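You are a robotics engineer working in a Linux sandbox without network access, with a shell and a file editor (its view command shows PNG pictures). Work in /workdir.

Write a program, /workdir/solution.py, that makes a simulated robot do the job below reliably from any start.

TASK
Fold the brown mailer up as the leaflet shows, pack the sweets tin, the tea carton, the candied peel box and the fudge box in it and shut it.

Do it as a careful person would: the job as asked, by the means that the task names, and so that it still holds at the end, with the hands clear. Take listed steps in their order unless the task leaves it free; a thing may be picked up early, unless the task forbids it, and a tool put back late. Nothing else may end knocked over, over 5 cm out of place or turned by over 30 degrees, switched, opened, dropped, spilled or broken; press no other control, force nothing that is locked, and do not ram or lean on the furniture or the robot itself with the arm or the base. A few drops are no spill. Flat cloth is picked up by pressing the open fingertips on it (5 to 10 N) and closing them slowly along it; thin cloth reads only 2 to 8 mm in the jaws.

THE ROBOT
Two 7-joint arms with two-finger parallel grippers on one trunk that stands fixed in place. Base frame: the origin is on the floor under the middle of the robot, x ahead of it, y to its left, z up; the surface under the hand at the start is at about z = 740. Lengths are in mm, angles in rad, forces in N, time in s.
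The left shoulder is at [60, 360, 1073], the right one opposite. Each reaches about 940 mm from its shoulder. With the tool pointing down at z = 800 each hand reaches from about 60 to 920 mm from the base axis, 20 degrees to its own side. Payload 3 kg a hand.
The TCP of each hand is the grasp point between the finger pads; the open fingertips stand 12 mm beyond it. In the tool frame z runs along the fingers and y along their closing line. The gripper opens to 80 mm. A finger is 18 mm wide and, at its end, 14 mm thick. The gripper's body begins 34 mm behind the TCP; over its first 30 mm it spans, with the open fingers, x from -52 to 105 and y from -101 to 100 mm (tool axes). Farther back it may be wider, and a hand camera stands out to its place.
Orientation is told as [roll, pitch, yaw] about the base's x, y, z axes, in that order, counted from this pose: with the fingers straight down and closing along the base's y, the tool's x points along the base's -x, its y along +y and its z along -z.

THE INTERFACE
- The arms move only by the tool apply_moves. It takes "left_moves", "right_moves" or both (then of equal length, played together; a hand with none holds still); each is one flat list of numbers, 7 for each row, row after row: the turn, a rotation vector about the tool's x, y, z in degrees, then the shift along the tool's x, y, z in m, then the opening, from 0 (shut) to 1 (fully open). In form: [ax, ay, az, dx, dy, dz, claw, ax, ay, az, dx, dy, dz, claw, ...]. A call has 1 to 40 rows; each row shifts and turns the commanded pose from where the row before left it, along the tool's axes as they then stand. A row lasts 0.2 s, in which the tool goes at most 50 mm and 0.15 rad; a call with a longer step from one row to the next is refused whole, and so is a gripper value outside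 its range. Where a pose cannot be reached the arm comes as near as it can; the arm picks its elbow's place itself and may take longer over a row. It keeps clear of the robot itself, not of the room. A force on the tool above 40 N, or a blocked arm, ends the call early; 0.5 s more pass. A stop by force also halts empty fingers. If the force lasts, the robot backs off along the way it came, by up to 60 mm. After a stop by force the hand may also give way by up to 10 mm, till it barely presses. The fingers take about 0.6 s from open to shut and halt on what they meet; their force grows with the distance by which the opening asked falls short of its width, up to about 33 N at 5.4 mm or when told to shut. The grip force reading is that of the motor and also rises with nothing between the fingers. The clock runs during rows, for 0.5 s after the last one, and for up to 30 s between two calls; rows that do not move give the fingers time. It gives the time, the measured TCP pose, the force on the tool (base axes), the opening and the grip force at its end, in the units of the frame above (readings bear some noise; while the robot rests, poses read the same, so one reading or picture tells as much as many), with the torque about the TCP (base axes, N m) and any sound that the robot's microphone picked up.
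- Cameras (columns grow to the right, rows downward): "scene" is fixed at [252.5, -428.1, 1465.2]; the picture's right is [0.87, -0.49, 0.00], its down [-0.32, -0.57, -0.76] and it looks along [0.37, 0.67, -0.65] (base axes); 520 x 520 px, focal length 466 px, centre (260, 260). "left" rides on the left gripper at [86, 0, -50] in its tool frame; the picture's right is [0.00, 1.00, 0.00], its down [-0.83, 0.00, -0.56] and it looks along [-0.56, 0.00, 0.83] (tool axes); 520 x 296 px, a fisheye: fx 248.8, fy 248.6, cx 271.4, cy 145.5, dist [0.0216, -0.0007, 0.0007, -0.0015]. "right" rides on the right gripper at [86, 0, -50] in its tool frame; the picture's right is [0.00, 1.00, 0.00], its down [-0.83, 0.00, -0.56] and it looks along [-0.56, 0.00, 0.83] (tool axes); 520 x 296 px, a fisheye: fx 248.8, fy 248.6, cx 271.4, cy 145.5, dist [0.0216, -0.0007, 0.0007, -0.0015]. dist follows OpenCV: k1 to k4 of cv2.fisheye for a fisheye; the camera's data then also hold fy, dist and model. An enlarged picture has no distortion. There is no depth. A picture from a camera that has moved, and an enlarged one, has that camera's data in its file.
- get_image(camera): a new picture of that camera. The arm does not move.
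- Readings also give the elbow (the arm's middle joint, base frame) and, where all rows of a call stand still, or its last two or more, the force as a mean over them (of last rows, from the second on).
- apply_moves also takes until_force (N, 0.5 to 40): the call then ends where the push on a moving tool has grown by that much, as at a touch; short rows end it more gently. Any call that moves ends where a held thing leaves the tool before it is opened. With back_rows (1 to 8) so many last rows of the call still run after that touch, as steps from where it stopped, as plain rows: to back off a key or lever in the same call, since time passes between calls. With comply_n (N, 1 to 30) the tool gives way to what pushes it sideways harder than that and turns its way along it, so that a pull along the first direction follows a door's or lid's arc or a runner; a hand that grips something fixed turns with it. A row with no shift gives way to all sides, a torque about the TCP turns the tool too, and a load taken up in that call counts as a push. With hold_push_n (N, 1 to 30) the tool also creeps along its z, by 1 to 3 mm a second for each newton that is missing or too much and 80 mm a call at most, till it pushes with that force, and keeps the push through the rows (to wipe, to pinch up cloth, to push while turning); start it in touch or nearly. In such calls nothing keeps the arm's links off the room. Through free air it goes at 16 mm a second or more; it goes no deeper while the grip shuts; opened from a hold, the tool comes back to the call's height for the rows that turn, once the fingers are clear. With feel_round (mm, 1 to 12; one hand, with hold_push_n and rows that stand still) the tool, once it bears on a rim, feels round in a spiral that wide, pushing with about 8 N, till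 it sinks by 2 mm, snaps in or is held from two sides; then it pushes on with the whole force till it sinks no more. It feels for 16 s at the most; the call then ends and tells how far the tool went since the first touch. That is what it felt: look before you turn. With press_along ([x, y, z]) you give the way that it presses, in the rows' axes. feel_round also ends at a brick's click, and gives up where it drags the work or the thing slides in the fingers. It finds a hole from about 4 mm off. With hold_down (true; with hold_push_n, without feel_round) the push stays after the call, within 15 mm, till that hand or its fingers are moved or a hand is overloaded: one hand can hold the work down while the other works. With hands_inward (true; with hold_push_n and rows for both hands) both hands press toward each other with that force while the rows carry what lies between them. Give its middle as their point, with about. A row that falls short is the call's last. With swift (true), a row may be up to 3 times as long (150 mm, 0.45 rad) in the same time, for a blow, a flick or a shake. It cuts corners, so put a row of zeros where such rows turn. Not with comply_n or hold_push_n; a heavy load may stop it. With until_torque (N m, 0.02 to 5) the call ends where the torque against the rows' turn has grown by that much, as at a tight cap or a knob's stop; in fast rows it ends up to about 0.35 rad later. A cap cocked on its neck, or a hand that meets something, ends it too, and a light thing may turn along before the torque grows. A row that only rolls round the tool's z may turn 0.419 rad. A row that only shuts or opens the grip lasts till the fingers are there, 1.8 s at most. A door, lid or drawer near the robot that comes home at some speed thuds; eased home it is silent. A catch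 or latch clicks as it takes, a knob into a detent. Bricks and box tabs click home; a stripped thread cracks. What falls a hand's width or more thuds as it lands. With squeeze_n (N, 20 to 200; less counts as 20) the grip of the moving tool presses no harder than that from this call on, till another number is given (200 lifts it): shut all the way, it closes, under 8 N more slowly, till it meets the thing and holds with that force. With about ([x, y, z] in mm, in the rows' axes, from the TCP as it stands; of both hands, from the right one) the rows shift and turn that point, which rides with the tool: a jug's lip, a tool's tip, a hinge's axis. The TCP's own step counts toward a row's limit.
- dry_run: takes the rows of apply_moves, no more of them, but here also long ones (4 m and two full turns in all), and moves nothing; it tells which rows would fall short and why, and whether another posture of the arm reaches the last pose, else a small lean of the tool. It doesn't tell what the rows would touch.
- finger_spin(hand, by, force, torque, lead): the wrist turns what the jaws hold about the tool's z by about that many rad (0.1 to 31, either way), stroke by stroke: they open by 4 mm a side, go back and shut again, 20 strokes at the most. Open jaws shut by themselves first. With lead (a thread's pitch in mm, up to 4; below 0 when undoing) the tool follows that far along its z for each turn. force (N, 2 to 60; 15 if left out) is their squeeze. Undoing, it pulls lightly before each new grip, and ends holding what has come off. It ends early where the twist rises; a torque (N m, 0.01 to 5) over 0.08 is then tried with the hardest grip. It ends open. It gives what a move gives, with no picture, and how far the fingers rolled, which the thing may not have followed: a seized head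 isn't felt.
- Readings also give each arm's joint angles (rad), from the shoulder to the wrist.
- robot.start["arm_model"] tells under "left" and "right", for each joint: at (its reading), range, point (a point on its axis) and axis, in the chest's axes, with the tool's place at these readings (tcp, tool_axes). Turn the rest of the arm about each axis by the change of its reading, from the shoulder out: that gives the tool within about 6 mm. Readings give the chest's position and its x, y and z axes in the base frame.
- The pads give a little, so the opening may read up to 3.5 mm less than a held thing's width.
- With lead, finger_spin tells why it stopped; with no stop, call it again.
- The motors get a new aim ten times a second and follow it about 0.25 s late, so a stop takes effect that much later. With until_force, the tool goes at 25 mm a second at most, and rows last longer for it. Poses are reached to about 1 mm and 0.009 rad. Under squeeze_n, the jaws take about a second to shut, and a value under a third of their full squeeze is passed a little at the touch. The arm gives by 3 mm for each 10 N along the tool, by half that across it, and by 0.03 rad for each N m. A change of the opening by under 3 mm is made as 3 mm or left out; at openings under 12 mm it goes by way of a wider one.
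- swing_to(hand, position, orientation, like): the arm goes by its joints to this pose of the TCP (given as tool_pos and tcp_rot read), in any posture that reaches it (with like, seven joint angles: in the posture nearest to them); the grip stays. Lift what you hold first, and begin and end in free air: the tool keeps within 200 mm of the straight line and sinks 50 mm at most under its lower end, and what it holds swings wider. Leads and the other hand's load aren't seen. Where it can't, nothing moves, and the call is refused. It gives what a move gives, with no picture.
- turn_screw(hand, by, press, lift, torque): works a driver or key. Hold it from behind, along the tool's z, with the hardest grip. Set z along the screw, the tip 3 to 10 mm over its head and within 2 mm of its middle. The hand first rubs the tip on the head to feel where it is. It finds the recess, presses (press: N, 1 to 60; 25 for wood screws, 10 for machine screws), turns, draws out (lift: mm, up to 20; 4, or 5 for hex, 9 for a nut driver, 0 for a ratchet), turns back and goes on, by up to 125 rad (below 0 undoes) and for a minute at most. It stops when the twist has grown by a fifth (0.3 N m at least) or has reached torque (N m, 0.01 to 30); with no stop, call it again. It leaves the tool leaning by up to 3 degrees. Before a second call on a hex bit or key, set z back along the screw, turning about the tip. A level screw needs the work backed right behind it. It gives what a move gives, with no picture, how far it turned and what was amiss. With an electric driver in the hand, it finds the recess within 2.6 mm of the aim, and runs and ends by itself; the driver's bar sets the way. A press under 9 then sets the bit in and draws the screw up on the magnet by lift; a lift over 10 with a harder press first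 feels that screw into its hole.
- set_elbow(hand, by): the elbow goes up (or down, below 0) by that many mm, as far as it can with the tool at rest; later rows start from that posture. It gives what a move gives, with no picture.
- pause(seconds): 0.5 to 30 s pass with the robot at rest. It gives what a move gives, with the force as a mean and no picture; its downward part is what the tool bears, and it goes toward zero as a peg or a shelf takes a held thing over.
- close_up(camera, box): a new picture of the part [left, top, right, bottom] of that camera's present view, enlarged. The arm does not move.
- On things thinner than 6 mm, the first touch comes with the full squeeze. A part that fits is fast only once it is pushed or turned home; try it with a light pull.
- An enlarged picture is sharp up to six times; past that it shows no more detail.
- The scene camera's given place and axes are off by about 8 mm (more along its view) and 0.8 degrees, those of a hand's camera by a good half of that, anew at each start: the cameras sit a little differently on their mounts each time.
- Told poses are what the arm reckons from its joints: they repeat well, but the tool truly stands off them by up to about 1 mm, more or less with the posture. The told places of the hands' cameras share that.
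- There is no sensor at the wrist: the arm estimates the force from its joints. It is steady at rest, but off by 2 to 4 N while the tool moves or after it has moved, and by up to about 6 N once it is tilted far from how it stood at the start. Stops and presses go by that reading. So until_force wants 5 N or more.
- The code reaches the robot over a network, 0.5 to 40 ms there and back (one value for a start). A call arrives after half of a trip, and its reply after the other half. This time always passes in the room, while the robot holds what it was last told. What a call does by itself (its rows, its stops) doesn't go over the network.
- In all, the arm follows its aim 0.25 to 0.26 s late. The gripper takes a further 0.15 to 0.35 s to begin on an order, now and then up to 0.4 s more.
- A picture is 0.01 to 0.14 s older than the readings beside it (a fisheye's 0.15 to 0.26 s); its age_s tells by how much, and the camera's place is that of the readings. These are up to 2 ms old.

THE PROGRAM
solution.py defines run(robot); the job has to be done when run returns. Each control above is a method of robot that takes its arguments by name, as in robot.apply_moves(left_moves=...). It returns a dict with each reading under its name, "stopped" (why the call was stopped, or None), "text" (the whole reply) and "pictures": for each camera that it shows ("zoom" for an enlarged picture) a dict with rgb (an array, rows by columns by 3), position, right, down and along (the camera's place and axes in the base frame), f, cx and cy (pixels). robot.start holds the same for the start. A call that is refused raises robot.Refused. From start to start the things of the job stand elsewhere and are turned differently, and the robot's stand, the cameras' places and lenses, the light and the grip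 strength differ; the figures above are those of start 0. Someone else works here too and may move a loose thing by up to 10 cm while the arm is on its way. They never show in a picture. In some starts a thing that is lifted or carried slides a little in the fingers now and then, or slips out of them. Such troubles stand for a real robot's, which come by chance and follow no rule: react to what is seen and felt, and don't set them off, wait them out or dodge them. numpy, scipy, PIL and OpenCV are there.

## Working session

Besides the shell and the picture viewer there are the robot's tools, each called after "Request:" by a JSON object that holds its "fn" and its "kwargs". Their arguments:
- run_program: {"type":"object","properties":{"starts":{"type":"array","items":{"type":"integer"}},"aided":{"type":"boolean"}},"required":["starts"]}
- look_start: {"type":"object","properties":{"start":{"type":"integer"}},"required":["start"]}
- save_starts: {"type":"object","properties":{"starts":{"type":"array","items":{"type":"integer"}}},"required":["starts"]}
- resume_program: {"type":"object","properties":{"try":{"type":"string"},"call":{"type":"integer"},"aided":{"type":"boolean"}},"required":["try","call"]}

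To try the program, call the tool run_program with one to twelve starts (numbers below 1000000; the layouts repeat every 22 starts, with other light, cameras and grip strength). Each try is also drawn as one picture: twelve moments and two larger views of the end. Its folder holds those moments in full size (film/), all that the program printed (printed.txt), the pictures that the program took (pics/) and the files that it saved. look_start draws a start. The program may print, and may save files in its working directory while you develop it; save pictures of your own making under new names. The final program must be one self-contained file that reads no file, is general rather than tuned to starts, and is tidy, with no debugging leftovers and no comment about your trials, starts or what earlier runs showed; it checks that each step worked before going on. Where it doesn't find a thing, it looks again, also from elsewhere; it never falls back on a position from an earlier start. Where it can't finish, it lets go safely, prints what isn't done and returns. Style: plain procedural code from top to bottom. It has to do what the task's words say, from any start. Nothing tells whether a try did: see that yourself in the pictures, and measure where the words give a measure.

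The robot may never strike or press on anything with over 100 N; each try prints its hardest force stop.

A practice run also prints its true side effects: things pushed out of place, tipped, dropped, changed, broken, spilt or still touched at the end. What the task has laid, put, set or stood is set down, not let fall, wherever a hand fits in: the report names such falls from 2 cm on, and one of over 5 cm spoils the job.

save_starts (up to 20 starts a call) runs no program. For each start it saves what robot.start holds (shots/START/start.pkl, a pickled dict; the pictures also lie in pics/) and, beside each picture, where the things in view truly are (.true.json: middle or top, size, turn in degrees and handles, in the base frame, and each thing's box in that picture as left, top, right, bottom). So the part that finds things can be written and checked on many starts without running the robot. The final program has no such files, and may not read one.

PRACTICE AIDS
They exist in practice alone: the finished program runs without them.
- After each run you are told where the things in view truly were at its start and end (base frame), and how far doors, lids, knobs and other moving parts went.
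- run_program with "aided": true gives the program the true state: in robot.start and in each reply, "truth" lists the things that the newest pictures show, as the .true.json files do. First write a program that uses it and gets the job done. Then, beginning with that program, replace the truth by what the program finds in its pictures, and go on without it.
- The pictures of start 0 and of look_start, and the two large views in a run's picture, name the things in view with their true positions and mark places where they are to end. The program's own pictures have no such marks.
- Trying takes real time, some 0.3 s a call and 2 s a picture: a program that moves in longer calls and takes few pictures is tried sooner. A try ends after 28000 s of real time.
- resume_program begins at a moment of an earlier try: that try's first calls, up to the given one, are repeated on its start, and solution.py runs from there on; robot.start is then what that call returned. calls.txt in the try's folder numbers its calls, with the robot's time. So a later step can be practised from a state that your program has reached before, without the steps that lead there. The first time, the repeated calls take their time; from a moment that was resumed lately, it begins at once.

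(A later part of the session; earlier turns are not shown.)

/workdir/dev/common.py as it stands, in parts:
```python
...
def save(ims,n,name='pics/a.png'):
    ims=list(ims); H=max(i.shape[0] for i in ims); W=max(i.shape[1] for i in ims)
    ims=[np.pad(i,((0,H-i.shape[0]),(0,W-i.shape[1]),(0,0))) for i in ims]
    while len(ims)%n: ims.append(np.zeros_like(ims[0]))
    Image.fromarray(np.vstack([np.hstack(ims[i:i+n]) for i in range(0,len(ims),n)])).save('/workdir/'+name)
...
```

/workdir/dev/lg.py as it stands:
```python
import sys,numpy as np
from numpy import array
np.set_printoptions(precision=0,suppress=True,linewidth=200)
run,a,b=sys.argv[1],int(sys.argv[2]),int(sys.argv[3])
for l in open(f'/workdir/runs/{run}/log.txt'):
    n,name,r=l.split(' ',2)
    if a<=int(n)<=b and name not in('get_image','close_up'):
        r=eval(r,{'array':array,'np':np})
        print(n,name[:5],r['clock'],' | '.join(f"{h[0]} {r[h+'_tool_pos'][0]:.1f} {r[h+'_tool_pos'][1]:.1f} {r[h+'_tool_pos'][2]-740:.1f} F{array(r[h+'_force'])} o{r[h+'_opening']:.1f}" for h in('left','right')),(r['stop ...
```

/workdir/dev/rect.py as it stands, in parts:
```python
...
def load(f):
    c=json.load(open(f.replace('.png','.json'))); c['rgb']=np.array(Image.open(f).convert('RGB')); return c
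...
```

```bash
cd /workdir; grep -n "^def " dev/ops.py dev/ops2.py dev/ops3.py dev/ops4.py | cut -c1-110 | tr '\n' ';'; echo; grep -h -A22 "^def front_wall" dev/ops*.py | tail -24; sed -n '124,146p' dev/ops3.py; grep -h -A4 "^def side_pose" dev/ops*.py
```

```text
dev/ops.py:3:def ang(name):;dev/ops.py:5:def look():;dev/ops.py:7:def up(h,dz):;dev/ops.py:9:def back(h,d,T=None):;dev/ops.py:11:def park(h,z=230):;dev/ops.py:13:def wall_grip(h,x,th=90,lean=0,d=38,dz=0):;dev/ops.py:16:def edge(th,L=61.5):;dev/ops.py:18:def front_lift(H='left'):;dev/ops.py:41:def front_twist(h,th0,x):;dev/ops.py:49:def about(T,p,R):;dev/ops.py:52:def rep(tag,*names):;dev/ops.py:54:def ear_pose(h,al,sy,rho=38,z=28,tx=0,lean=10):;dev/ops.py:59:def front_ear(h,top=150):;dev/ops.py:66:def side_pose(h,uA,z,w,y=-8,ty=0):;dev/ops.py:69:def cam(h):;dev/ops.py:72:def side_wall(h,hold):;dev/ops.py:94:def press_pose(h,x,y,dz,dy=0,lean=25):;dev/ops.py:97:def front_pad(H='left'):;dev/ops.py:120:def twist(L,top=122):;dev/ops.py:126:def base_pose(L,th,phi):;dev/ops.py:129:def raise_base(L,top=58):;dev/ops.py:139:def refresh():;dev/ops.py:141:def unfold():;dev/ops.py:144:def byaw(): return np.degrees(np.arctan2(G.B[1,0],G.B[0,0]));dev/ops.py:145:def drag(h,x,y,yaw):;dev/ops.py:155:def flap_hold(h,dz,x=200):;dev/ops.py:157:def pad_pose(h,x,d,y,z,tx):;dev/ops.py:160:def hinge_pt(d,r,th):;dev/ops.py:162:def front_a(h):;dev/ops.py:183:def pin(h,x,y,z,lean=20):;dev/ops.py:185:def front_b(h,top=145):;dev/ops.py:201:def fgrip(h,th=90,dz=0,x=55,lean=20): return wall_grip(h,SG[h]*x,th,lean,44,dz);dev/ops.py:202:def grip_front(h):;dev/ops.py:205:def let_go(h):;dev/ops.py:208:def slide(h,x,y,yaw):;dev/ops.py:213:def crease_back(h,top=58):;dev/ops.py:226:def back3(h,x=0,top=150):;dev/ops2.py:1:def edge_pose(x,y,z,tx):;dev/ops2.py:4:def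 front_wall(h='right',top=145):;dev/ops2.py:22:def back_wall(h='left',x=-20,top=150):;dev/ops2.py:30:def back_wall(h='left',x=-20,top=151):;dev/ops2.py:43:def back_wall(h='left',x=-30,top=141):;dev/ops2.py:58:def refresh():;dev/ops2.py:60:def fold_frame(s,d,wall,al):;dev/ops2.py:64:def ear_touch(s,d,al,wall,rho,z,yaw,lean,side,w):;dev/ops2.py:73:def back_ear_path(h,top=135):;dev/ops2.py:79:def back_ear(h):;dev/ops2.py:87:def front_ear_path(h,top=140):;dev/ops2.py:90:def front_ear(h):;dev/ops2.py:96:def shift(T,x,y,z): return T_of(np.eye(3),G.B[:3,:3]@[x,y,z])@T;dev/ops3.py:1:def hgrip(h,th=90,dz=0): return wall_grip(h,SG[h]*40,th,25,42,dz);dev/ops3.py:2:def take_front(h,th=76):;dev/ops3.py:6:def side_paths(h):;dev/ops3.py:17:def side_wall(h,pics=True):;dev/ops3.py:40:def right_back(h,top=95):;dev/ops3.py:48:def wing_pose(h,th,r=133,x=114,lean=40):;dev/ops3.py:50:def prop_lid(H):;dev/ops3.py:53:def side_finish(h):;dev/ops3.py:67:def front_ear_path(h,top=140):;dev/ops3.py:73:def crease(h='right',top=58):;dev/ops3.py:86:def tgrip(h,th=90,dz=0,pitch=0,lean=25,r=212):;dev/ops3.py:89:def take_tuck(h,th=72):;dev/ops3.py:93:def side_wall(h,pics=True):;dev/ops3.py:116:def hand_over(h):;dev/ops3.py:124:def side_wall(h,pics=True):;dev/ops3.py:149:def item_grip(I,name):;dev/ops3.py:153:def pack(name,k,h='left'):;dev/ops4.py:1:def cgrip(h,dz=0,x=-15,lean=8,be=0):;dev/ops4.py:4:def hold_tuck(h,extra=(),**k):;dev/ops4.py:9:def wing_path(h,top=165):;dev/ops4.py:18:def wing(h,top=165):;dev/ops4.py:26:def release(h,w=50):;dev/ops4.py:29:def straddle(h,la,be,d,l,gap=0):;dev/ops4.py:33:def shut_path(h):;dev/ops4.py:43:def up_(T,z): return shift(T,0,0,z);dev/ops4.py:44:def shut(h):;
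def front_wall(h='right',top=145):
    H=OTHER[h]; x=SG[h]*38
    hold=lambda dz,dy=0: mp(SG[H]*25,20+dy,3+9*cs(24)[1]+dz,180,-24)
    def P(th,feed,low=12):
        tx=np.interp(th,(0,60,130),(12,15,32)); c,s=cs(tx)
        if th<90-tx:
            y,z=hinge_pt(-1,61.5-feed,th); return edge_pose(x,y+low*s,z-low*c,tx)
        return edge_pose(x,*hinge_pt(-1,61.5-feed-low,th),tx)
    move(**{H:hold(80),h:edge_pose(x,-128,80,12)},claw={H:80,h:0},step=45)
    move(**{H:hold(5),h:edge_pose(x,-128,5,12)},step=25)
    move(**{H:hold(-6,-2),h:P(0,-6,13)},step=4); st('hold')
    move(**{h:[P(0,2),P(6,4),P(15,4)]},step=2); st('15')
    move(**{h:[P(t,4) for t in (25,35,45)]},step=4); st('45')
    move(**{h:[P(t,f) for t,f in ((55,3),(65,2),(75,1),(90,0))]},step=8); st('90')
    move(**{h:[P(t,0) for t in np.linspace(100,top,5)]},step=8); st('top'); snap(0,-30,50,90)
    G.r=G.robot.pause(seconds=4)
    move(**{h:[P(t,0) for t in np.linspace(top-15,75,4)]},step=15); st('rel')
    move(**{h:up(h,70),H:hold(100)},step=30); refresh(); st('up')
def back_wall(h='left',x=-20,top=150):
    H=OTHER[h]; P=lambda y,z,tx=0: pad_pose(h,x,1,y,z,tx)
    move(**{h:[P(290,150),P(305,100),P(303,20)]},claw=80,step=45); refresh(); st('behind'); snap(0,150,50,130)
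    def A(th):
        y,z=hinge_pt(1,233,th); return P(y,z-12)
def side_wall(h,pics=True):
    H=OTHER[h]; s=SG[h]; A,arc,Pn=side_paths(h)
    hold=tgrip(H)
    def c(tag):
        if pics: refresh()
        st(tag)
    def face(u,z,w=0,low=22,ty=15):
        c2,s2=cs(ty); d=14+w/2
        return (mp(s*(u+d*c2-low*s2),-8,z-d*s2-low*c2,0,0,s*ty),w)
    roll=lambda a: about(hold,[-s*93,0,0],ry(-s*a))
    stage(h,[face(228,170),face(222,90),arc(42),arc(70,44,ty=8),A(109,88,44),A(64,60,44),Pn(89,8),Pn(89,-8)])
    move(**{h:[face(228,170),face(222,90)],H:[roll(18),roll(18)]},step=25); c('rolled'); snap(0,0,100,130)
    move(**{h:[face(207,90)]},step=8); c('touch')
    move(**{h:[face(199,88),face(186,86)],H:[roll(9),hold]},step=10); c('engaged')
    move(**{h:[arc(50,10,low=16),arc(60,25),arc(70,44,ty=8),arc(80,44,low=25,ty=0)]},step=12); c('80')
    move(**{h:[A(109,88,44)]},step=12); c('raised')
    move(**{h:[A(98,84,44),A(89,78,44),A(80,70,44),A(72,66,44)]},step=6); c('over2'); snap(0,0,100,130)
    move(**{h:[A(64,60,44),A(62,42,44),A(67.5,27,44)]},step=8); c('down2')
    move(**{h:[Pn(84,-10,30)]*2+[Pn(88,-10,0)]*4}); c('b')
    for ty in (8,0,-5,-10):
        move(**{h:[Pn(89.5,ty)]*2}); c(f'{ty}')
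    move(**{h:[Pn(89.5,-10,30)]*3}); st('open')
    move(**{h:[Pn(89.5,-5,30),A(89.5-15,90,30)]},step=20); c('away'); snap(0,0,100,130)
def side_pose(h,uA,z,w,y=-8,ty=0):
    """uA: pad plane of the inner finger"""
    return (mp(SG[h]*(uA+w/2),y,z,0,0,SG[h]*ty),w)
def cam(h):
    r=G.robot.get_image(camera=h); im=r['pictures'][h]['rgb']; G.r['truth']=r.get('truth',[])
```

```bash
cd /workdir; python3 - <<'E'
from PIL import Image
import glob
fs=sorted(glob.glob('runs/075_start3/film/*.png')); print(fs)
import pickle,numpy as np,cv2
ims=[]
for run,ns in (('075_start3',(186,187)),('075_start2',(152,153))):
    d=pickle.load(open(f'runs/{run}/shots.pkl','rb'))
    ims.append(np.hstack([cv2.resize(s['picture']['rgb'],None,fx=1.6,fy=1.6,interpolation=cv2.INTER_CUBIC) for s in d['shots'] if s['n'] in ns]))
Image.fromarray(np.vstack(ims)).save('pics/a.png')
E
```

```text
['runs/075_start3/film/00_0s.png', 'runs/075_start3/film/01_24s.png', 'runs/075_start3/film/02_50s.png', 'runs/075_start3/film/03_67s.png', 'runs/075_start3/film/04_92s.png', 'runs/075_start3/film/05_127s.png', 'runs/075_start3/film/06_168s.png', 'runs/075_start3/film/07_214s.png', 'runs/075_start3/film/08_271s.png', 'runs/075_start3/film/09_320s.png', 'runs/075_start3/film/10_399s.png', 'runs/075_start3/film/11_484s.png']
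```

View /workdir/pics/a.png

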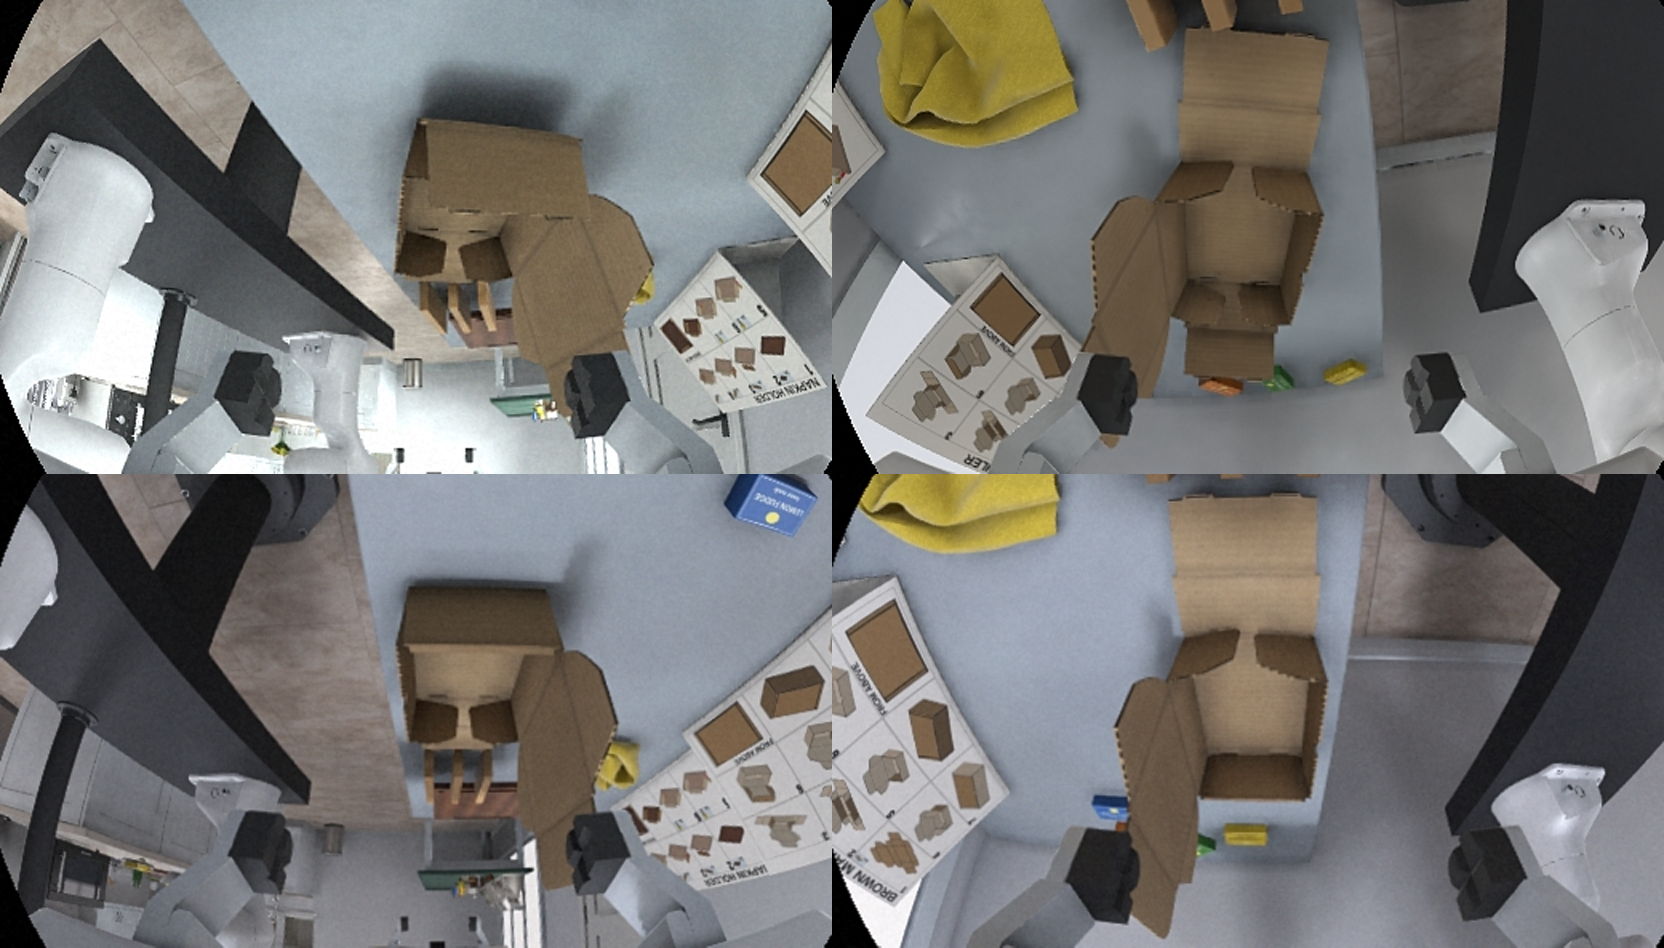

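```bash
cd /workdir; grep -n "front_wall(" dev/f*.py dev/e1[5-8].py | cut -c1-170; r=$(grep -l "front_wall(.*170" runs/*/solution.py | head -1); echo $r; head -12 $(dirname $r)/printed.txt | cut -c1-200
```

```text
dev/f1.py:4:    front_wall(); trueB()
dirname: missing operand
Try 'dirname --help' for more information.
head: cannot open '/printed.txt' for reading: No such file or directory
```

```bash
cd /workdir; sed -n 1,3p dev/ops2.py; sed -n 160,161p dev/ops.py; grep -h -A3 "^def mp" dev/lib0.py; cat dev/f1.py; for r in $(grep -l "f1.py\|front_wall(); trueB" runs/*/solution.py); do echo $r; grep -A3 "^\[90\]" $(dirname $r)/printed.txt | cut -c1-200; done 2>/dev/null | tail -24; grep -n "front_wall(" runs/05[0-9]_start4/solution.py | grep -v def | cut -c1-150
```

```text
def edge_pose(x,y,z,tx):
    """closed finger in line, its rear lower edge at y,z, leaning toward the front by tx"""
    c,s=cs(tx); return mp(x,y-9*c,z-9*s,0,tx)
def hinge_pt(d,r,th):
    c,sn=cs(th); return d*(59+r*c+1.5*sn), 1.5+r*sn-1.5*c
def mp(x, y, z, yaw=0, tx=0, ty=0):
    """fingertip middle at box-frame x,y,z; yaw 0 = camera toward -y of box, fingers closing along box x"""
    R = rx(tx) @ ry(ty) @ rz(yaw+90) @ R0
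    return G.B @ T_of(R, np.array([x,y,z]) - 12*R[:,2])
def main(robot):
    trueB(); unfold()
    move(left=mp(-120,90,230,-100),right=mp(150,-120,230,0),step=45)
    front_wall(); trueB()
    move(left=mp(-150,90,150,-90),step=45)
    grip_front('right')
    slide('right',528,138,-90); trueB()
    h='right'; H='left'; top=58
    hold=lambda dz,dy=0: press_pose(H,SG[H]*55,137,dz,dy,18)
    move(**{H:[hold(100),hold(5)]},claw=80,step=40)
    move(**{H:[hold(-5,-2)]},step=3); st('press')
    f=lambda th: about(fgrip(h,np.interp(th,(0,40,60),(90,70,68))),[0,59,1.5],rx(-th))
    move(**{h:[f(t) for t in np.linspace(10,top,6)]},step=15); refresh(); st('raised'); snap(0,0,50,130)
    G.r=G.robot.pause(seconds=3)
    move(**{h:[f(t) for t in np.linspace(top-10,0,6)]},step=15); st('lowered')
    move(**{H:[hold(3),press_pose(H,-60,120,50,0,18),press_pose(H,-60,120,130,0,5)]},step=15); refresh(); st('free')
    back_wall()
runs/048_start4/solution.py
[90] t=18.5 |l [-25.7  22.3   5.9] F[-1  5  9] o80.0/0 |r [ 37.8 -70.1  47.5] F[-1 -5  0] o0.0/20 fw=83 M[-0.3  4.   1. ] -93/0
[top] t=21.0 |l [-25.7  22.2   5.9] F[-1  5  9] o80.0/0 |r [ 36.7 -28.1  30.1] F[ 1 -3  6] o0.0/19 fw=137 rfe=-4 lfe=-4 M[-0.3  4.   1. ] -93/0
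[rel] t=27.4 |l [-25.7  21.7   5.8] F[-1  4 11] o80.0/0 |r [ 37.7 -80.9  46.5] F[ 1  0 -1] o0.0/19 fw=79 rfe=-1 lfe=-1 M[-0.3  4.   1. ] -93/0
[up] t=29.5 |l [-25.8  19.8 107. ] F[-1  0  1] o80.0/0 |r [ 38.  -81.  115.9] F[ 0  0 -1] o0.0/20 fw=79 rfe=-1 lfe=-1 M[-0.2  3.   1. ] -93/0
```

```bash
cd /workdir; for r in runs/0{49,5[0-3]}_start4; do echo $r; head -14 $r/printed.txt | cut -c1-190; done | head -50; grep -n "front_b\|front_a" dev/f[2-4].py | head; sed -n 185,200p dev/ops.py
```

```text
runs/049_start4
[hold2] t=57.6 |l [-54.6 136.2   5. ] F[1 1 8] o80.0/0 |r [201.3   0.8   3.2] F[ 2 -4 13] o80.0/0 llw=0 rfe=-1 rbe=1 M[1. 1. 1.] -90/0
[free] t=60.3 |l [-60.7 120.5 134.1] F[1 0 0] o80.0/0 |r [201.3   0.9   3.2] F[ 1 -4 13] o80.0/0 rfe=-1 rbe=1 llw=0 M[1. 1. 2.] -90/0
[behind] t=62.5 |l [-20.1 263.2  20. ] F[0 2 0] o80.0/0 |r [201.3   0.9   3.2] F[ 2 -4 14] o80.0/0 l=-1 rfe=-1 llw=0 rbe=1 M[1. 1. 2.] -90/0
[th20] t=64.4 |l [-20.9 240.7  70.3] F[-2  6  1] o80.0/0 |r [201.    0.8   3.2] F[ 2 -5 14] o80.0/0 l=1 rfe=-1 llw=0 rbe=1 M[ 1. -1.  1.] -89/0
[th45] t=67.0 |l [-19.7 186.1 154.4] F[0 4 3] o80.0/0 |r [200.5   0.7   3.1] F[ 1 -4 12] o80.0/0 tf=3 l=9 rfe=-1 rbe=1 llw=0 M[ 1. -3.  1.] -89/0
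[th75] t=69.9 |l [-19.1  81.6 213.9] F[1 3 3] o80.0/0 |r [200.5   0.7   3.1] F[ 1 -4 13] o80.0/0 riw=1 tf=6 row=-1 rfe=-1 rbe=1 l=27 M[ 1. -3.  2.] -89/0
[130] t=72.6 |l [ -19.5 -117.6  166.6] F[-1  3  1] o80.0/0 |r [200.4   0.8   3.1] F[ 1 -4 13] o80.0/0 tf=4 rbe=1 rfe=-1 M[ 1. -3.  2.] -89/0
[top] t=74.3 |l [ -20.4 -168.4  106.3] F[-1  1  1] o80.0/0 |r [200.4   0.8   3.1] F[ 1 -4 14] o80.0/0 tf=3 rfe=-1 fw=79 M[ 1. -3.  2.] -89/0
[rel] t=82.1 |l [-19.8  94.4 201.9] F[0 0 1] o80.0/0 |r [200.4   0.9   3.1] F[ 1 -5 14] o80.0/0 tf=2 l=14 rfe=-1 llw=0 M[ 1. -3.  2.] -89/0
[up] t=83.0 |r [200.4   0.9   3.1] F[ 1 -4 13] o80.0/0 tf=2 rfe=-1 l=14 M[ 1. -3.  2.] -89/0
runs/050_start4
[dragged] t=40.8 |l [-145.4  113.   150.1] F[0 0 0] o80.0/0 |r [ 55.1 -58.2  45.8] F[1 0 2] o2.9/25 fw=90 rfe=-1 row=1 rbe=1 lfe=-1 M[1. 1. 2.] -90/0
[press] t=43.8 |l [-56.5 136.    5. ] F[ 1 -1 10] o80.0/0 |r [ 54.  -59.6  45.9] F[-1  0 -1] o2.9/25 fw=90 rfe=-1 row=1 M[-0.  0.  2.] -90/0
[raised] t=46.7 |l [-56.  136.3   5.3] F[ 2  0 12] o80.0/0 |r [ 55.4  21.9 137.1] F[ 1 -5  0] o2.9/25 fw=70 rfe=-1 llw=0 l=1 bw=56 row=1 M[ 1. 27. 52.] -90/57
[lowered] t=53.1 |l [-56.5 136.3   5. ] F[ 2  0 10] o80.0/0 |r [ 54.8 -58.4  46. ] F[0 1 1] o2.9/24 fw=90 rfe=-1 llw=0 row=0 low=1 M[-0.  0.  1.] -90/0
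[hold2] t=59.1 |l [-56.6 136.3   5. ] F[ 1  1 10] o80.0/0 |r [200.5   0.5   3.2] F[ 3 -4 14] o80.0/0 llw=0 rfe=-1 rbe=1 M[-0.  0.  2.] -90/0
[free] t=61.9 |l [-60.8 120.4 133.7] F[ 0  1 -1] o80.0/0 |r [200.5   0.5   3.2] F[ 3 -5 15] o80.0/0 rfe=-1 rbe=1 llw=0 M[-0.  0.  2.] -90/0
[behind] t=65.5 |l [-31.5 310.7   3. ] F[-1  0  0] o0.0/20 |r [200.5   0.6   3.2] F[ 2 -4 14] o80.0/0 rfe=-1 rbe=1 l=-0 M[-0.  0.  2.] -90/0
[th20] t=67.4 |l [-30.7 286.6  60.2] F[0 2 0] o0.0/20 |r [200.3   0.4   3.2] F[ 2 -4 14] o80.0/0 rfe=-1 rbe=1 l=2 M[-0. -1.  1.] -89/0
[th45] t=69.9 |l [-30.5 232.7 149.6] F[0 3 2] o0.0/20 |r [200.1   0.5   3.2] F[ 1 -3 14] o80.0/0 tf=2 rfe=-1 rbe=1 l=8 M[-0. -2.  2.] -89/0
[th75] t=72.8 |l [-29.8 128.8 207.4] F[-1  2 -1] o0.0/20 |r [200.    0.6   3.2] F[ 1 -3 14] o80.0/0 tf=4 rfe=-1 rbe=1 l=12 llw=0 M[-0. -2.  2.] -89/0
[128] t=75.4 |l [-29.9 -55.2 156. ] F[0 0 2] o0.0/19 |r [200.    0.6   3.2] F[ 1 -4 14] o80.0/0 tf=2 l=8 rbe=1 rfe=-1 llw=0 M[-0. -2.  2.] -89/0
[slid] t=77.3 |l [-30.9   7.2  57.5] F[ 0 -1  4] o0.0/19 |r [200.    0.7   3.2] F[ 1 -4 15] o79.7/0 l=4 bw=134 llw=0 fw=79 rfe=-1 M[-0. -2.  1.] -89/0
[top] t=78.2 |l [-31.1   3.1  53.6] F[-1  2  5] o0.0/20 |r [199.9   0.7   3.2] F[ 1 -3 14] o80.0/0 l=6 bw=137 fw=79 llw=0 rbe=-2 lbe=-2 rfe=-1 M[-0. -2.  1.] -89/0
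[rel] t=86.0 |l [-29.8 138.  208.6] F[-1  1  0] o0.0/20 |r [199.6   0.8   3.2] F[ 2 -4 16] o79.7/0 tf=1 rfe=-1 rbe=-1 l=1 M[-0. -3.  2.] -89/0
runs/051_start4
[be0] t=91.0 |l [-105.7   47.1   29.4] F[0 2 0] o79.7/0 |r [199.6   1.2   3.2] F[ 0 -4 15] o80.0/0 lbe=1 low=1 row=-1 rfe=-1 rbe=-1 bw=74 fw=78 M[ 0. -0.  2.] -89/0
[be40] t=92.7 |l [-94.8  11.3  30.1] F[-1  2 -1] o80.0/1 |r [199.5   1.3   3.2] F[-1 -4 14] o80.0/0 lbe=41 low=1 lfe=-1 rbe=-1 bw=88 fw=61 M[ 0. -0.  2.] -89/0
[betop] t=95.7 |l [-22.8  17.   24.5] F[-1  1  0] o80.0/0 |r [199.5   1.5   3.2] F[ 2 -5 15] o80.0/0 bw=75 lbe=136 fw=64 rbe=-1 rfe=-1 low=0 l=-1 M[ 0. -0.  1.] -89/0
[be rel] t=102.4 |l [-71.3 -16.3  67.6] F[ 1  1 -2] o79.7/0 |r [199.3   1.6   3.2] F[ 0 -1 13] o80.0/0 lbe=78 lfe=-0 fw=64 rbe=-1 rfe=-1 bw=72 M[ 0. -0.  2.] -89/0
[fe0] t=104.6 |l [-122.6  -89.3   29.6] F[-2  0  2] o0.0/20 |r [200.6   2.4   3.3] F[ 1  1 14] o79.7/0 lfe=-2 rbe=-1 rfe=-1 low=0 fw=28 bw=72 M[ 4.2 15.   2. ] -93/0
[fetop] t=107.9 |l [-71.  -26.3  29.9] F[-1  1  0] o0.0/20 |r [200.4   2.5   3.2] F[ 1  1 14] o79.7/0 lfe=-2 fw=53 lbe=78 rbe=-1 rfe=-1 bw=72 M[ 4.2 15.9  2. ] -93/0
   NOTE ['left hand out of reach, approached as far as the arm can: row 2 (row 2: joint 5, 6 at its end (1 is at the shoulder); short by 7.0 mm and 0.0 rad)']
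SHORT left [ -1.   -0.9 -30.7]
[fail] t=114.8 |l [-119.   -33.8   69.3] F[ 1  0 -1] o0.0/20 |r [200.3   2.4   3.2] F[ 1  1 14] o79.7/0 lfe=-2 rbe=-1 rfe=-1 lbe=78 bw=72 fw=53 M[ 4.2 15.9  2. ] -93/0
aborted
runs/052_start4
  swing left cost 0.2 cpu 0.3 t 4.2 dq 0.01 err [-0.5 -0.3 -0.3] 
[be0] t=96.5 |l [-113.4   47.6   35.9] F[-9  7  6] o80.0/0 |r [201.2   1.5   3.4] F[ 4 -3 17] o80.0/0 lbe=-5 rfe=-1 rbe=-1 bw=46 fw=78 M[ 6.9 -9.1  2. ] -87/0
[be40] t=98.4 |l [-104.4    5.    45.4] F[-9  4  4] o80.0/0 |r [201.5   1.9   3.3] F[ 3 -1 15] o79.7/0 lbe=-5 rfe=-1 rbe=-1 bw=51 fw=78 M[ 17.5 -37.2   1. ] -79/0
STOPPED stopped in row 12 (right hand): the force on the tool passed its limit at 40 N (the readings are from after the stop); the commanded pose is now the measured one ['stops so far: 1, t
[fail] t=101.3 |l [-38.1   8.6  50.6] F[0 1 0] o80.0/1 |r [202.9   1.9   3.4] F[0 1 2] o80.0/0 lbe=31 row=2 bw=65 llw=-2 rbe=-1 rfe=-1 low=-0 l=-2 fw=78 M[ 35.5 -38.4   5. ] -78/2
aborted
runs/053_start4
  swing left cost 0.2 cpu 0.3 t 3.5 dq 0.07 err [ 0.8 -0.6 -0.1] 
[be0] t=96.4 |l [-105.6   54.3   36.1] F[1 1 0] o79.7/0 |r [199.5   1.3   3.2] F[ 1 -3 15] o80.0/0 lbe=-1 rfe=-1 rbe=-1 bw=77 fw=78 M[ 0. -0.  2.] -89/0
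[be40] t=98.6 |l [-99.8   2.5  44. ] F[0 2 0] o80.0/0 |r [199.4   1.3   3.2] F[ 1 -3 14] o80.0/0 lbe=40 lfe=-1 rbe=-1 bw=87 fw=78 M[ 0. -0.  2.] -89/0
[betop] t=101.5 |l [-24.4  11.2  48.5] F[0 0 0] o80.0/0 |r [199.4   1.3   3.2] F[ 1 -3 14] o80.0/0 lbe=132 bw=69 fw=79 rfe=-1 l=1 rbe=-1 M[ 0. -0.  2.] -89/0
[be rel] t=107.9 |l [-104.8  -13.   102.6] F[1 0 0] o79.7/0 |r [199.4   1.3   3.2] F[ 0 -2 13] o80.0/0 lbe=75 lfe=-1 rfe=-1 rbe=-1 bw=69 fw=78 M[ 0. -0.  2.] -89/0
def front_b(h,top=145):
    H=OTHER[h]; P=lambda y,z: pin(h,SG[h]*55,y,z)
    hold=lambda dz: press_pose(H,SG[H]*60,90,dz,0,18)
    move(**{h:[P(-128,60),P(-126,4)],H:[hold(60),hold(5)]},step=30)
    move(**{H:hold(-6)},step=3); st('hold2')
    Q=[]
    for th in (10,15,20,30,40,50,60,70,80,90):
        y,z=hinge_pt(-1,61.5,th); Q.append(P(y+np.interp(th,(10,40),(2,3)),max(4,z-13)))
    move(**{h:Q[:5]},step=4); st('40')
    move(**{h:Q[5:]},step=8); st('90')
    C=lambda th: P(*hinge_pt(-1,49,th))
    move(**{h:[C(t) for t in np.linspace(100,top,5)]},step=8); st('top')
    G.r=G.robot.pause(seconds=4)
    move(**{h:[C(t) for t in np.linspace(top-15,75,4)]},step=15); st('rel')
    move(**{h:up(h,70),H:hold(100)},step=30); refresh(); st('up')
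    if ang('front wall')<70: raise Abort()
```

```bash
cd /workdir; python3 dev/lg.py 075_start2 166 171; python3 dev/lg.py 075_start2 190 197; python3 dev/lg.py 075_start2 17 20;  python3 dev/lg.py 075_start3 37 39; grep -h -o "'heard': [^}]*" runs/075_start2/log.txt | cut -c1-100 | sort | uniq -c; grep -h -i -B3 -A3 "click" runs/05[5-9]_start4/printed.txt runs/06[0-3]_start4/printed.txt | cut -c1-170 | tail -22
```

```text
166 apply 324.3 l 515.7 231.3 78.2 F[-1. -0.  1.] o43.9 | r 581.2 88.4 224.2 F[ 1. -0.  1.] o2.5  
167 apply 326.2 l 515.5 226.4 38.6 F[1. 0. 1.] o43.9 | r 581.3 88.6 224.2 F[ 1. -0.  1.] o2.5  
168 apply 328.1 l 515.5 224.3 40.3 F[-1.  3.  2.] o11.3 | r 581.3 88.2 223.9 F[-0. -2.  0.] o2.8  
169 apply 332.3 l 516.0 226.0 41.0 F[-0.  2.  3.] o11.0 | r 581.2 88.4 223.9 F[-0. -1. -2.] o2.8  click, click
170 apply 335.2 l 515.2 226.4 122.3 F[-1.  0.  1.] o30.1 | r 581.0 88.7 224.4 F[-0. -1. -0.] o2.8  
171 apply 337.1 l 515.7 226.2 121.8 F[0. 0. 1.] o30.1 | r 580.5 61.4 282.5 F[ 1. -1. -0.] o39.8  
190 apply 367.7 l 515.1 333.4 73.0 F[-1.  0.  2.] o0.0 | r 579.1 86.9 224.1 F[ 0. -1. -0.] o2.8  
191 apply 370.5 l 514.3 267.5 100.4 F[-0.  1.  0.] o44.4 | r 578.9 87.2 224.4 F[ 1. -1. -0.] o2.5  
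192 apply 372.8 l 514.1 229.9 78.1 F[-1.  0.  0.] o44.4 | r 578.9 87.2 224.4 F[ 1. -1. -0.] o2.5  
193 apply 374.7 l 513.8 225.7 38.8 F[ 0. -0.  1.] o44.4 | r 578.9 87.1 224.4 F[ 1. -2. -0.] o2.5  
194 apply 376.6 l 514.0 223.8 40.5 F[-2.  2.  4.] o11.5 | r 579.3 86.4 224.3 F[ 1. -4.  0.] o2.8  
195 apply 380.8 l 514.0 225.3 40.2 F[-0.  3.  2.] o11.3 | r 579.4 87.3 224.1 F[ 2. -2.  2.] o2.8  click, click
196 apply 383.5 l 513.8 225.6 122.3 F[-0.  1.  0.] o30.1 | r 579.0 87.7 224.4 F[ 2. -1.  1.] o2.5  
197 apply 385.4 l 513.9 225.5 121.9 F[-0.  1.  0.] o30.1 | r 578.4 60.8 283.4 F[-0. -0.  0.] o39.6  
17 apply 23.4 l 654.5 300.3 12.6 F[1. 4. 3.] o0.0 | r 474.8 7.7 12.4 F[1. 0. 0.] o0.0  
18 apply 25.1 l 585.3 293.7 12.3 F[1. 1. 3.] o0.0 | r 434.5 -14.0 12.3 F[-0.  1.  1.] o0.0  
19 apply 26.2 l 590.6 298.2 21.8 F[1. 0. 0.] o0.0 | r 429.9 -18.3 21.8 F[ 2. -1. -0.] o0.0  
20 apply 27.2 l 590.4 298.9 81.2 F[1. 0. 1.] o0.0 | r 430.1 -18.1 81.6 F[-0.  0.  0.] o0.0  
37 apply 58.2 l 521.2 422.8 12.4 F[4. 1. 2.] o0.0 | r 440.8 90.0 12.4 F[-3.  1.  2.] o0.0  
38 apply 60.5 l 438.7 429.5 12.7 F[2. 3. 1.] o0.0 | r 357.7 96.7 12.4 F[-4. -1.  0.] o0.0  
39 apply 61.7 l 442.4 435.3 21.4 F[ 1.  1. -1.] o0.0 | r 354.1 91.1 21.8 F[-2. -0.  2.] o0.0  
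      3 'heard': 'click, click'
[b] t=208.6 |l [-90.7  -7.9  28.7] F[-3  2  3] o11.5/25 |r [ 42.6  59.2 213.9] F[2 1 0] o2.6/25 liw=110 low=90 lwt=70 lfe=90 lbe=90 fw=86 bw=87 l=3 M[ 1.1 -5.   2. ] -91/
[8] t=209.9 |l [-89.1  -7.9  28.2] F[ 1 -1  2] o10.6/24 |r [ 41.3  59.  214.7] F[-1  0  2] o2.6/25 liw=114 low=90 lwt=66 lfe=90 lbe=90 tf=1 fw=86 bw=87 l=2 M[ 1.1 -6.   2
[0] t=210.8 |l [-90.7  -7.7  27.8] F[-1  1  0] o9.3/21 |r [ 42.1  59.2 213.7] F[1 1 0] o2.6/24 liw=105 low=90 lwt=75 lfe=90 lbe=90 tf=1 fw=86 bw=87 l=2 M[ 0.1 -5.   2. ] 
   NOTE ['heard: click, click']
[-5] t=211.7 |l [-91.3  -7.5  27.6] F[-2  2  0] o9.9/22 |r [ 42.4  59.3 213.6] F[ 2 -1 -1] o2.6/25 liw=101 low=90 lwt=80 lfe=90 lbe=90 tf=0 fw=86 bw=87 l=2 M[ 0.1 -5.   2
[-10] t=212.6 |l [-91.9  -7.8  27.7] F[-2  1  0] o11.2/25 |r [ 42.6  59.3 213.7] F[ 1 -1  0] o2.6/25 liw=101 low=90 lwt=80 lfe=90 lbe=90 tf=0 fw=86 bw=87 l=2 M[ 0.1 -5.  
[-14] t=213.5 |l [-92.3  -7.9  27.9] F[-3  1  0] o12.5/25 |r [ 42.7  59.2 214.1] F[1 0 0] o2.6/25 liw=101 low=90 lwt=80 lfe=90 lbe=90 tf=0 fw=86 bw=87 l=2 M[ 0.1 -5.   2.
--
[b] t=244.5 |l [-42.9  59.7 213.2] F[-1  0  0] o2.6/25 |r [90.  -7.2 29.9] F[1 0 4] o11.2/26 riw=108 row=90 rwt=72 rfe=90 rbe=90 tf=1 fw=88 bw=87 l=2 M[-1.9 -4.   2. ] -9
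[8] t=245.8 |l [-41.4  59.4 214. ] F[ 2 -1  2] o2.6/25 |r [88.5 -8.3 29.3] F[-4  1  3] o10.6/24 riw=113 row=90 rwt=67 rfe=90 rbe=90 tf=2 fw=88 bw=87 l=1 M[-0.9 -5.   2. ]
[0] t=246.7 |l [-41.9  59.5 213.5] F[ 1  0 -1] o2.6/25 |r [89.6 -8.1 28.7] F[ 0 -1  4] o9.3/25 riw=102 row=90 rwt=78 rfe=90 rbe=90 tf=2 fw=88 bw=88 l=1 M[-0.9 -5.   2. ] 
   NOTE ['heard: click, click']
[-5] t=247.6 |l [-41.9  59.6 213.6] F[ 0  0 -1] o2.6/25 |r [90.2 -8.2 28.6] F[ 1 -2  2] o9.9/25 riw=100 row=90 rwt=80 rfe=90 rbe=90 tf=2 fw=88 bw=88 l=1 M[-0.9 -5.   2. ]
[-10] t=248.6 |l [-42.   59.6 213.6] F[-1  0 -1] o2.6/25 |r [91.1 -7.9 28.7] F[1 0 1] o11.2/25 riw=100 row=90 rwt=80 rfe=90 rbe=90 tf=2 fw=88 bw=88 l=1 M[ 0.1 -4.   2. ] 
[open] t=250.1 |l [-41.6  59.7 213.3] F[ 1  1 -2] o2.6/25 |r [91.  -7.9 28.5] F[-1 -1  1] o30.4/0 riw=99 row=90 rwt=80 rfe=90 rbe=90 tf=1 fw=89 bw=89 l=0 M[ 0. -2.  2.] -
```

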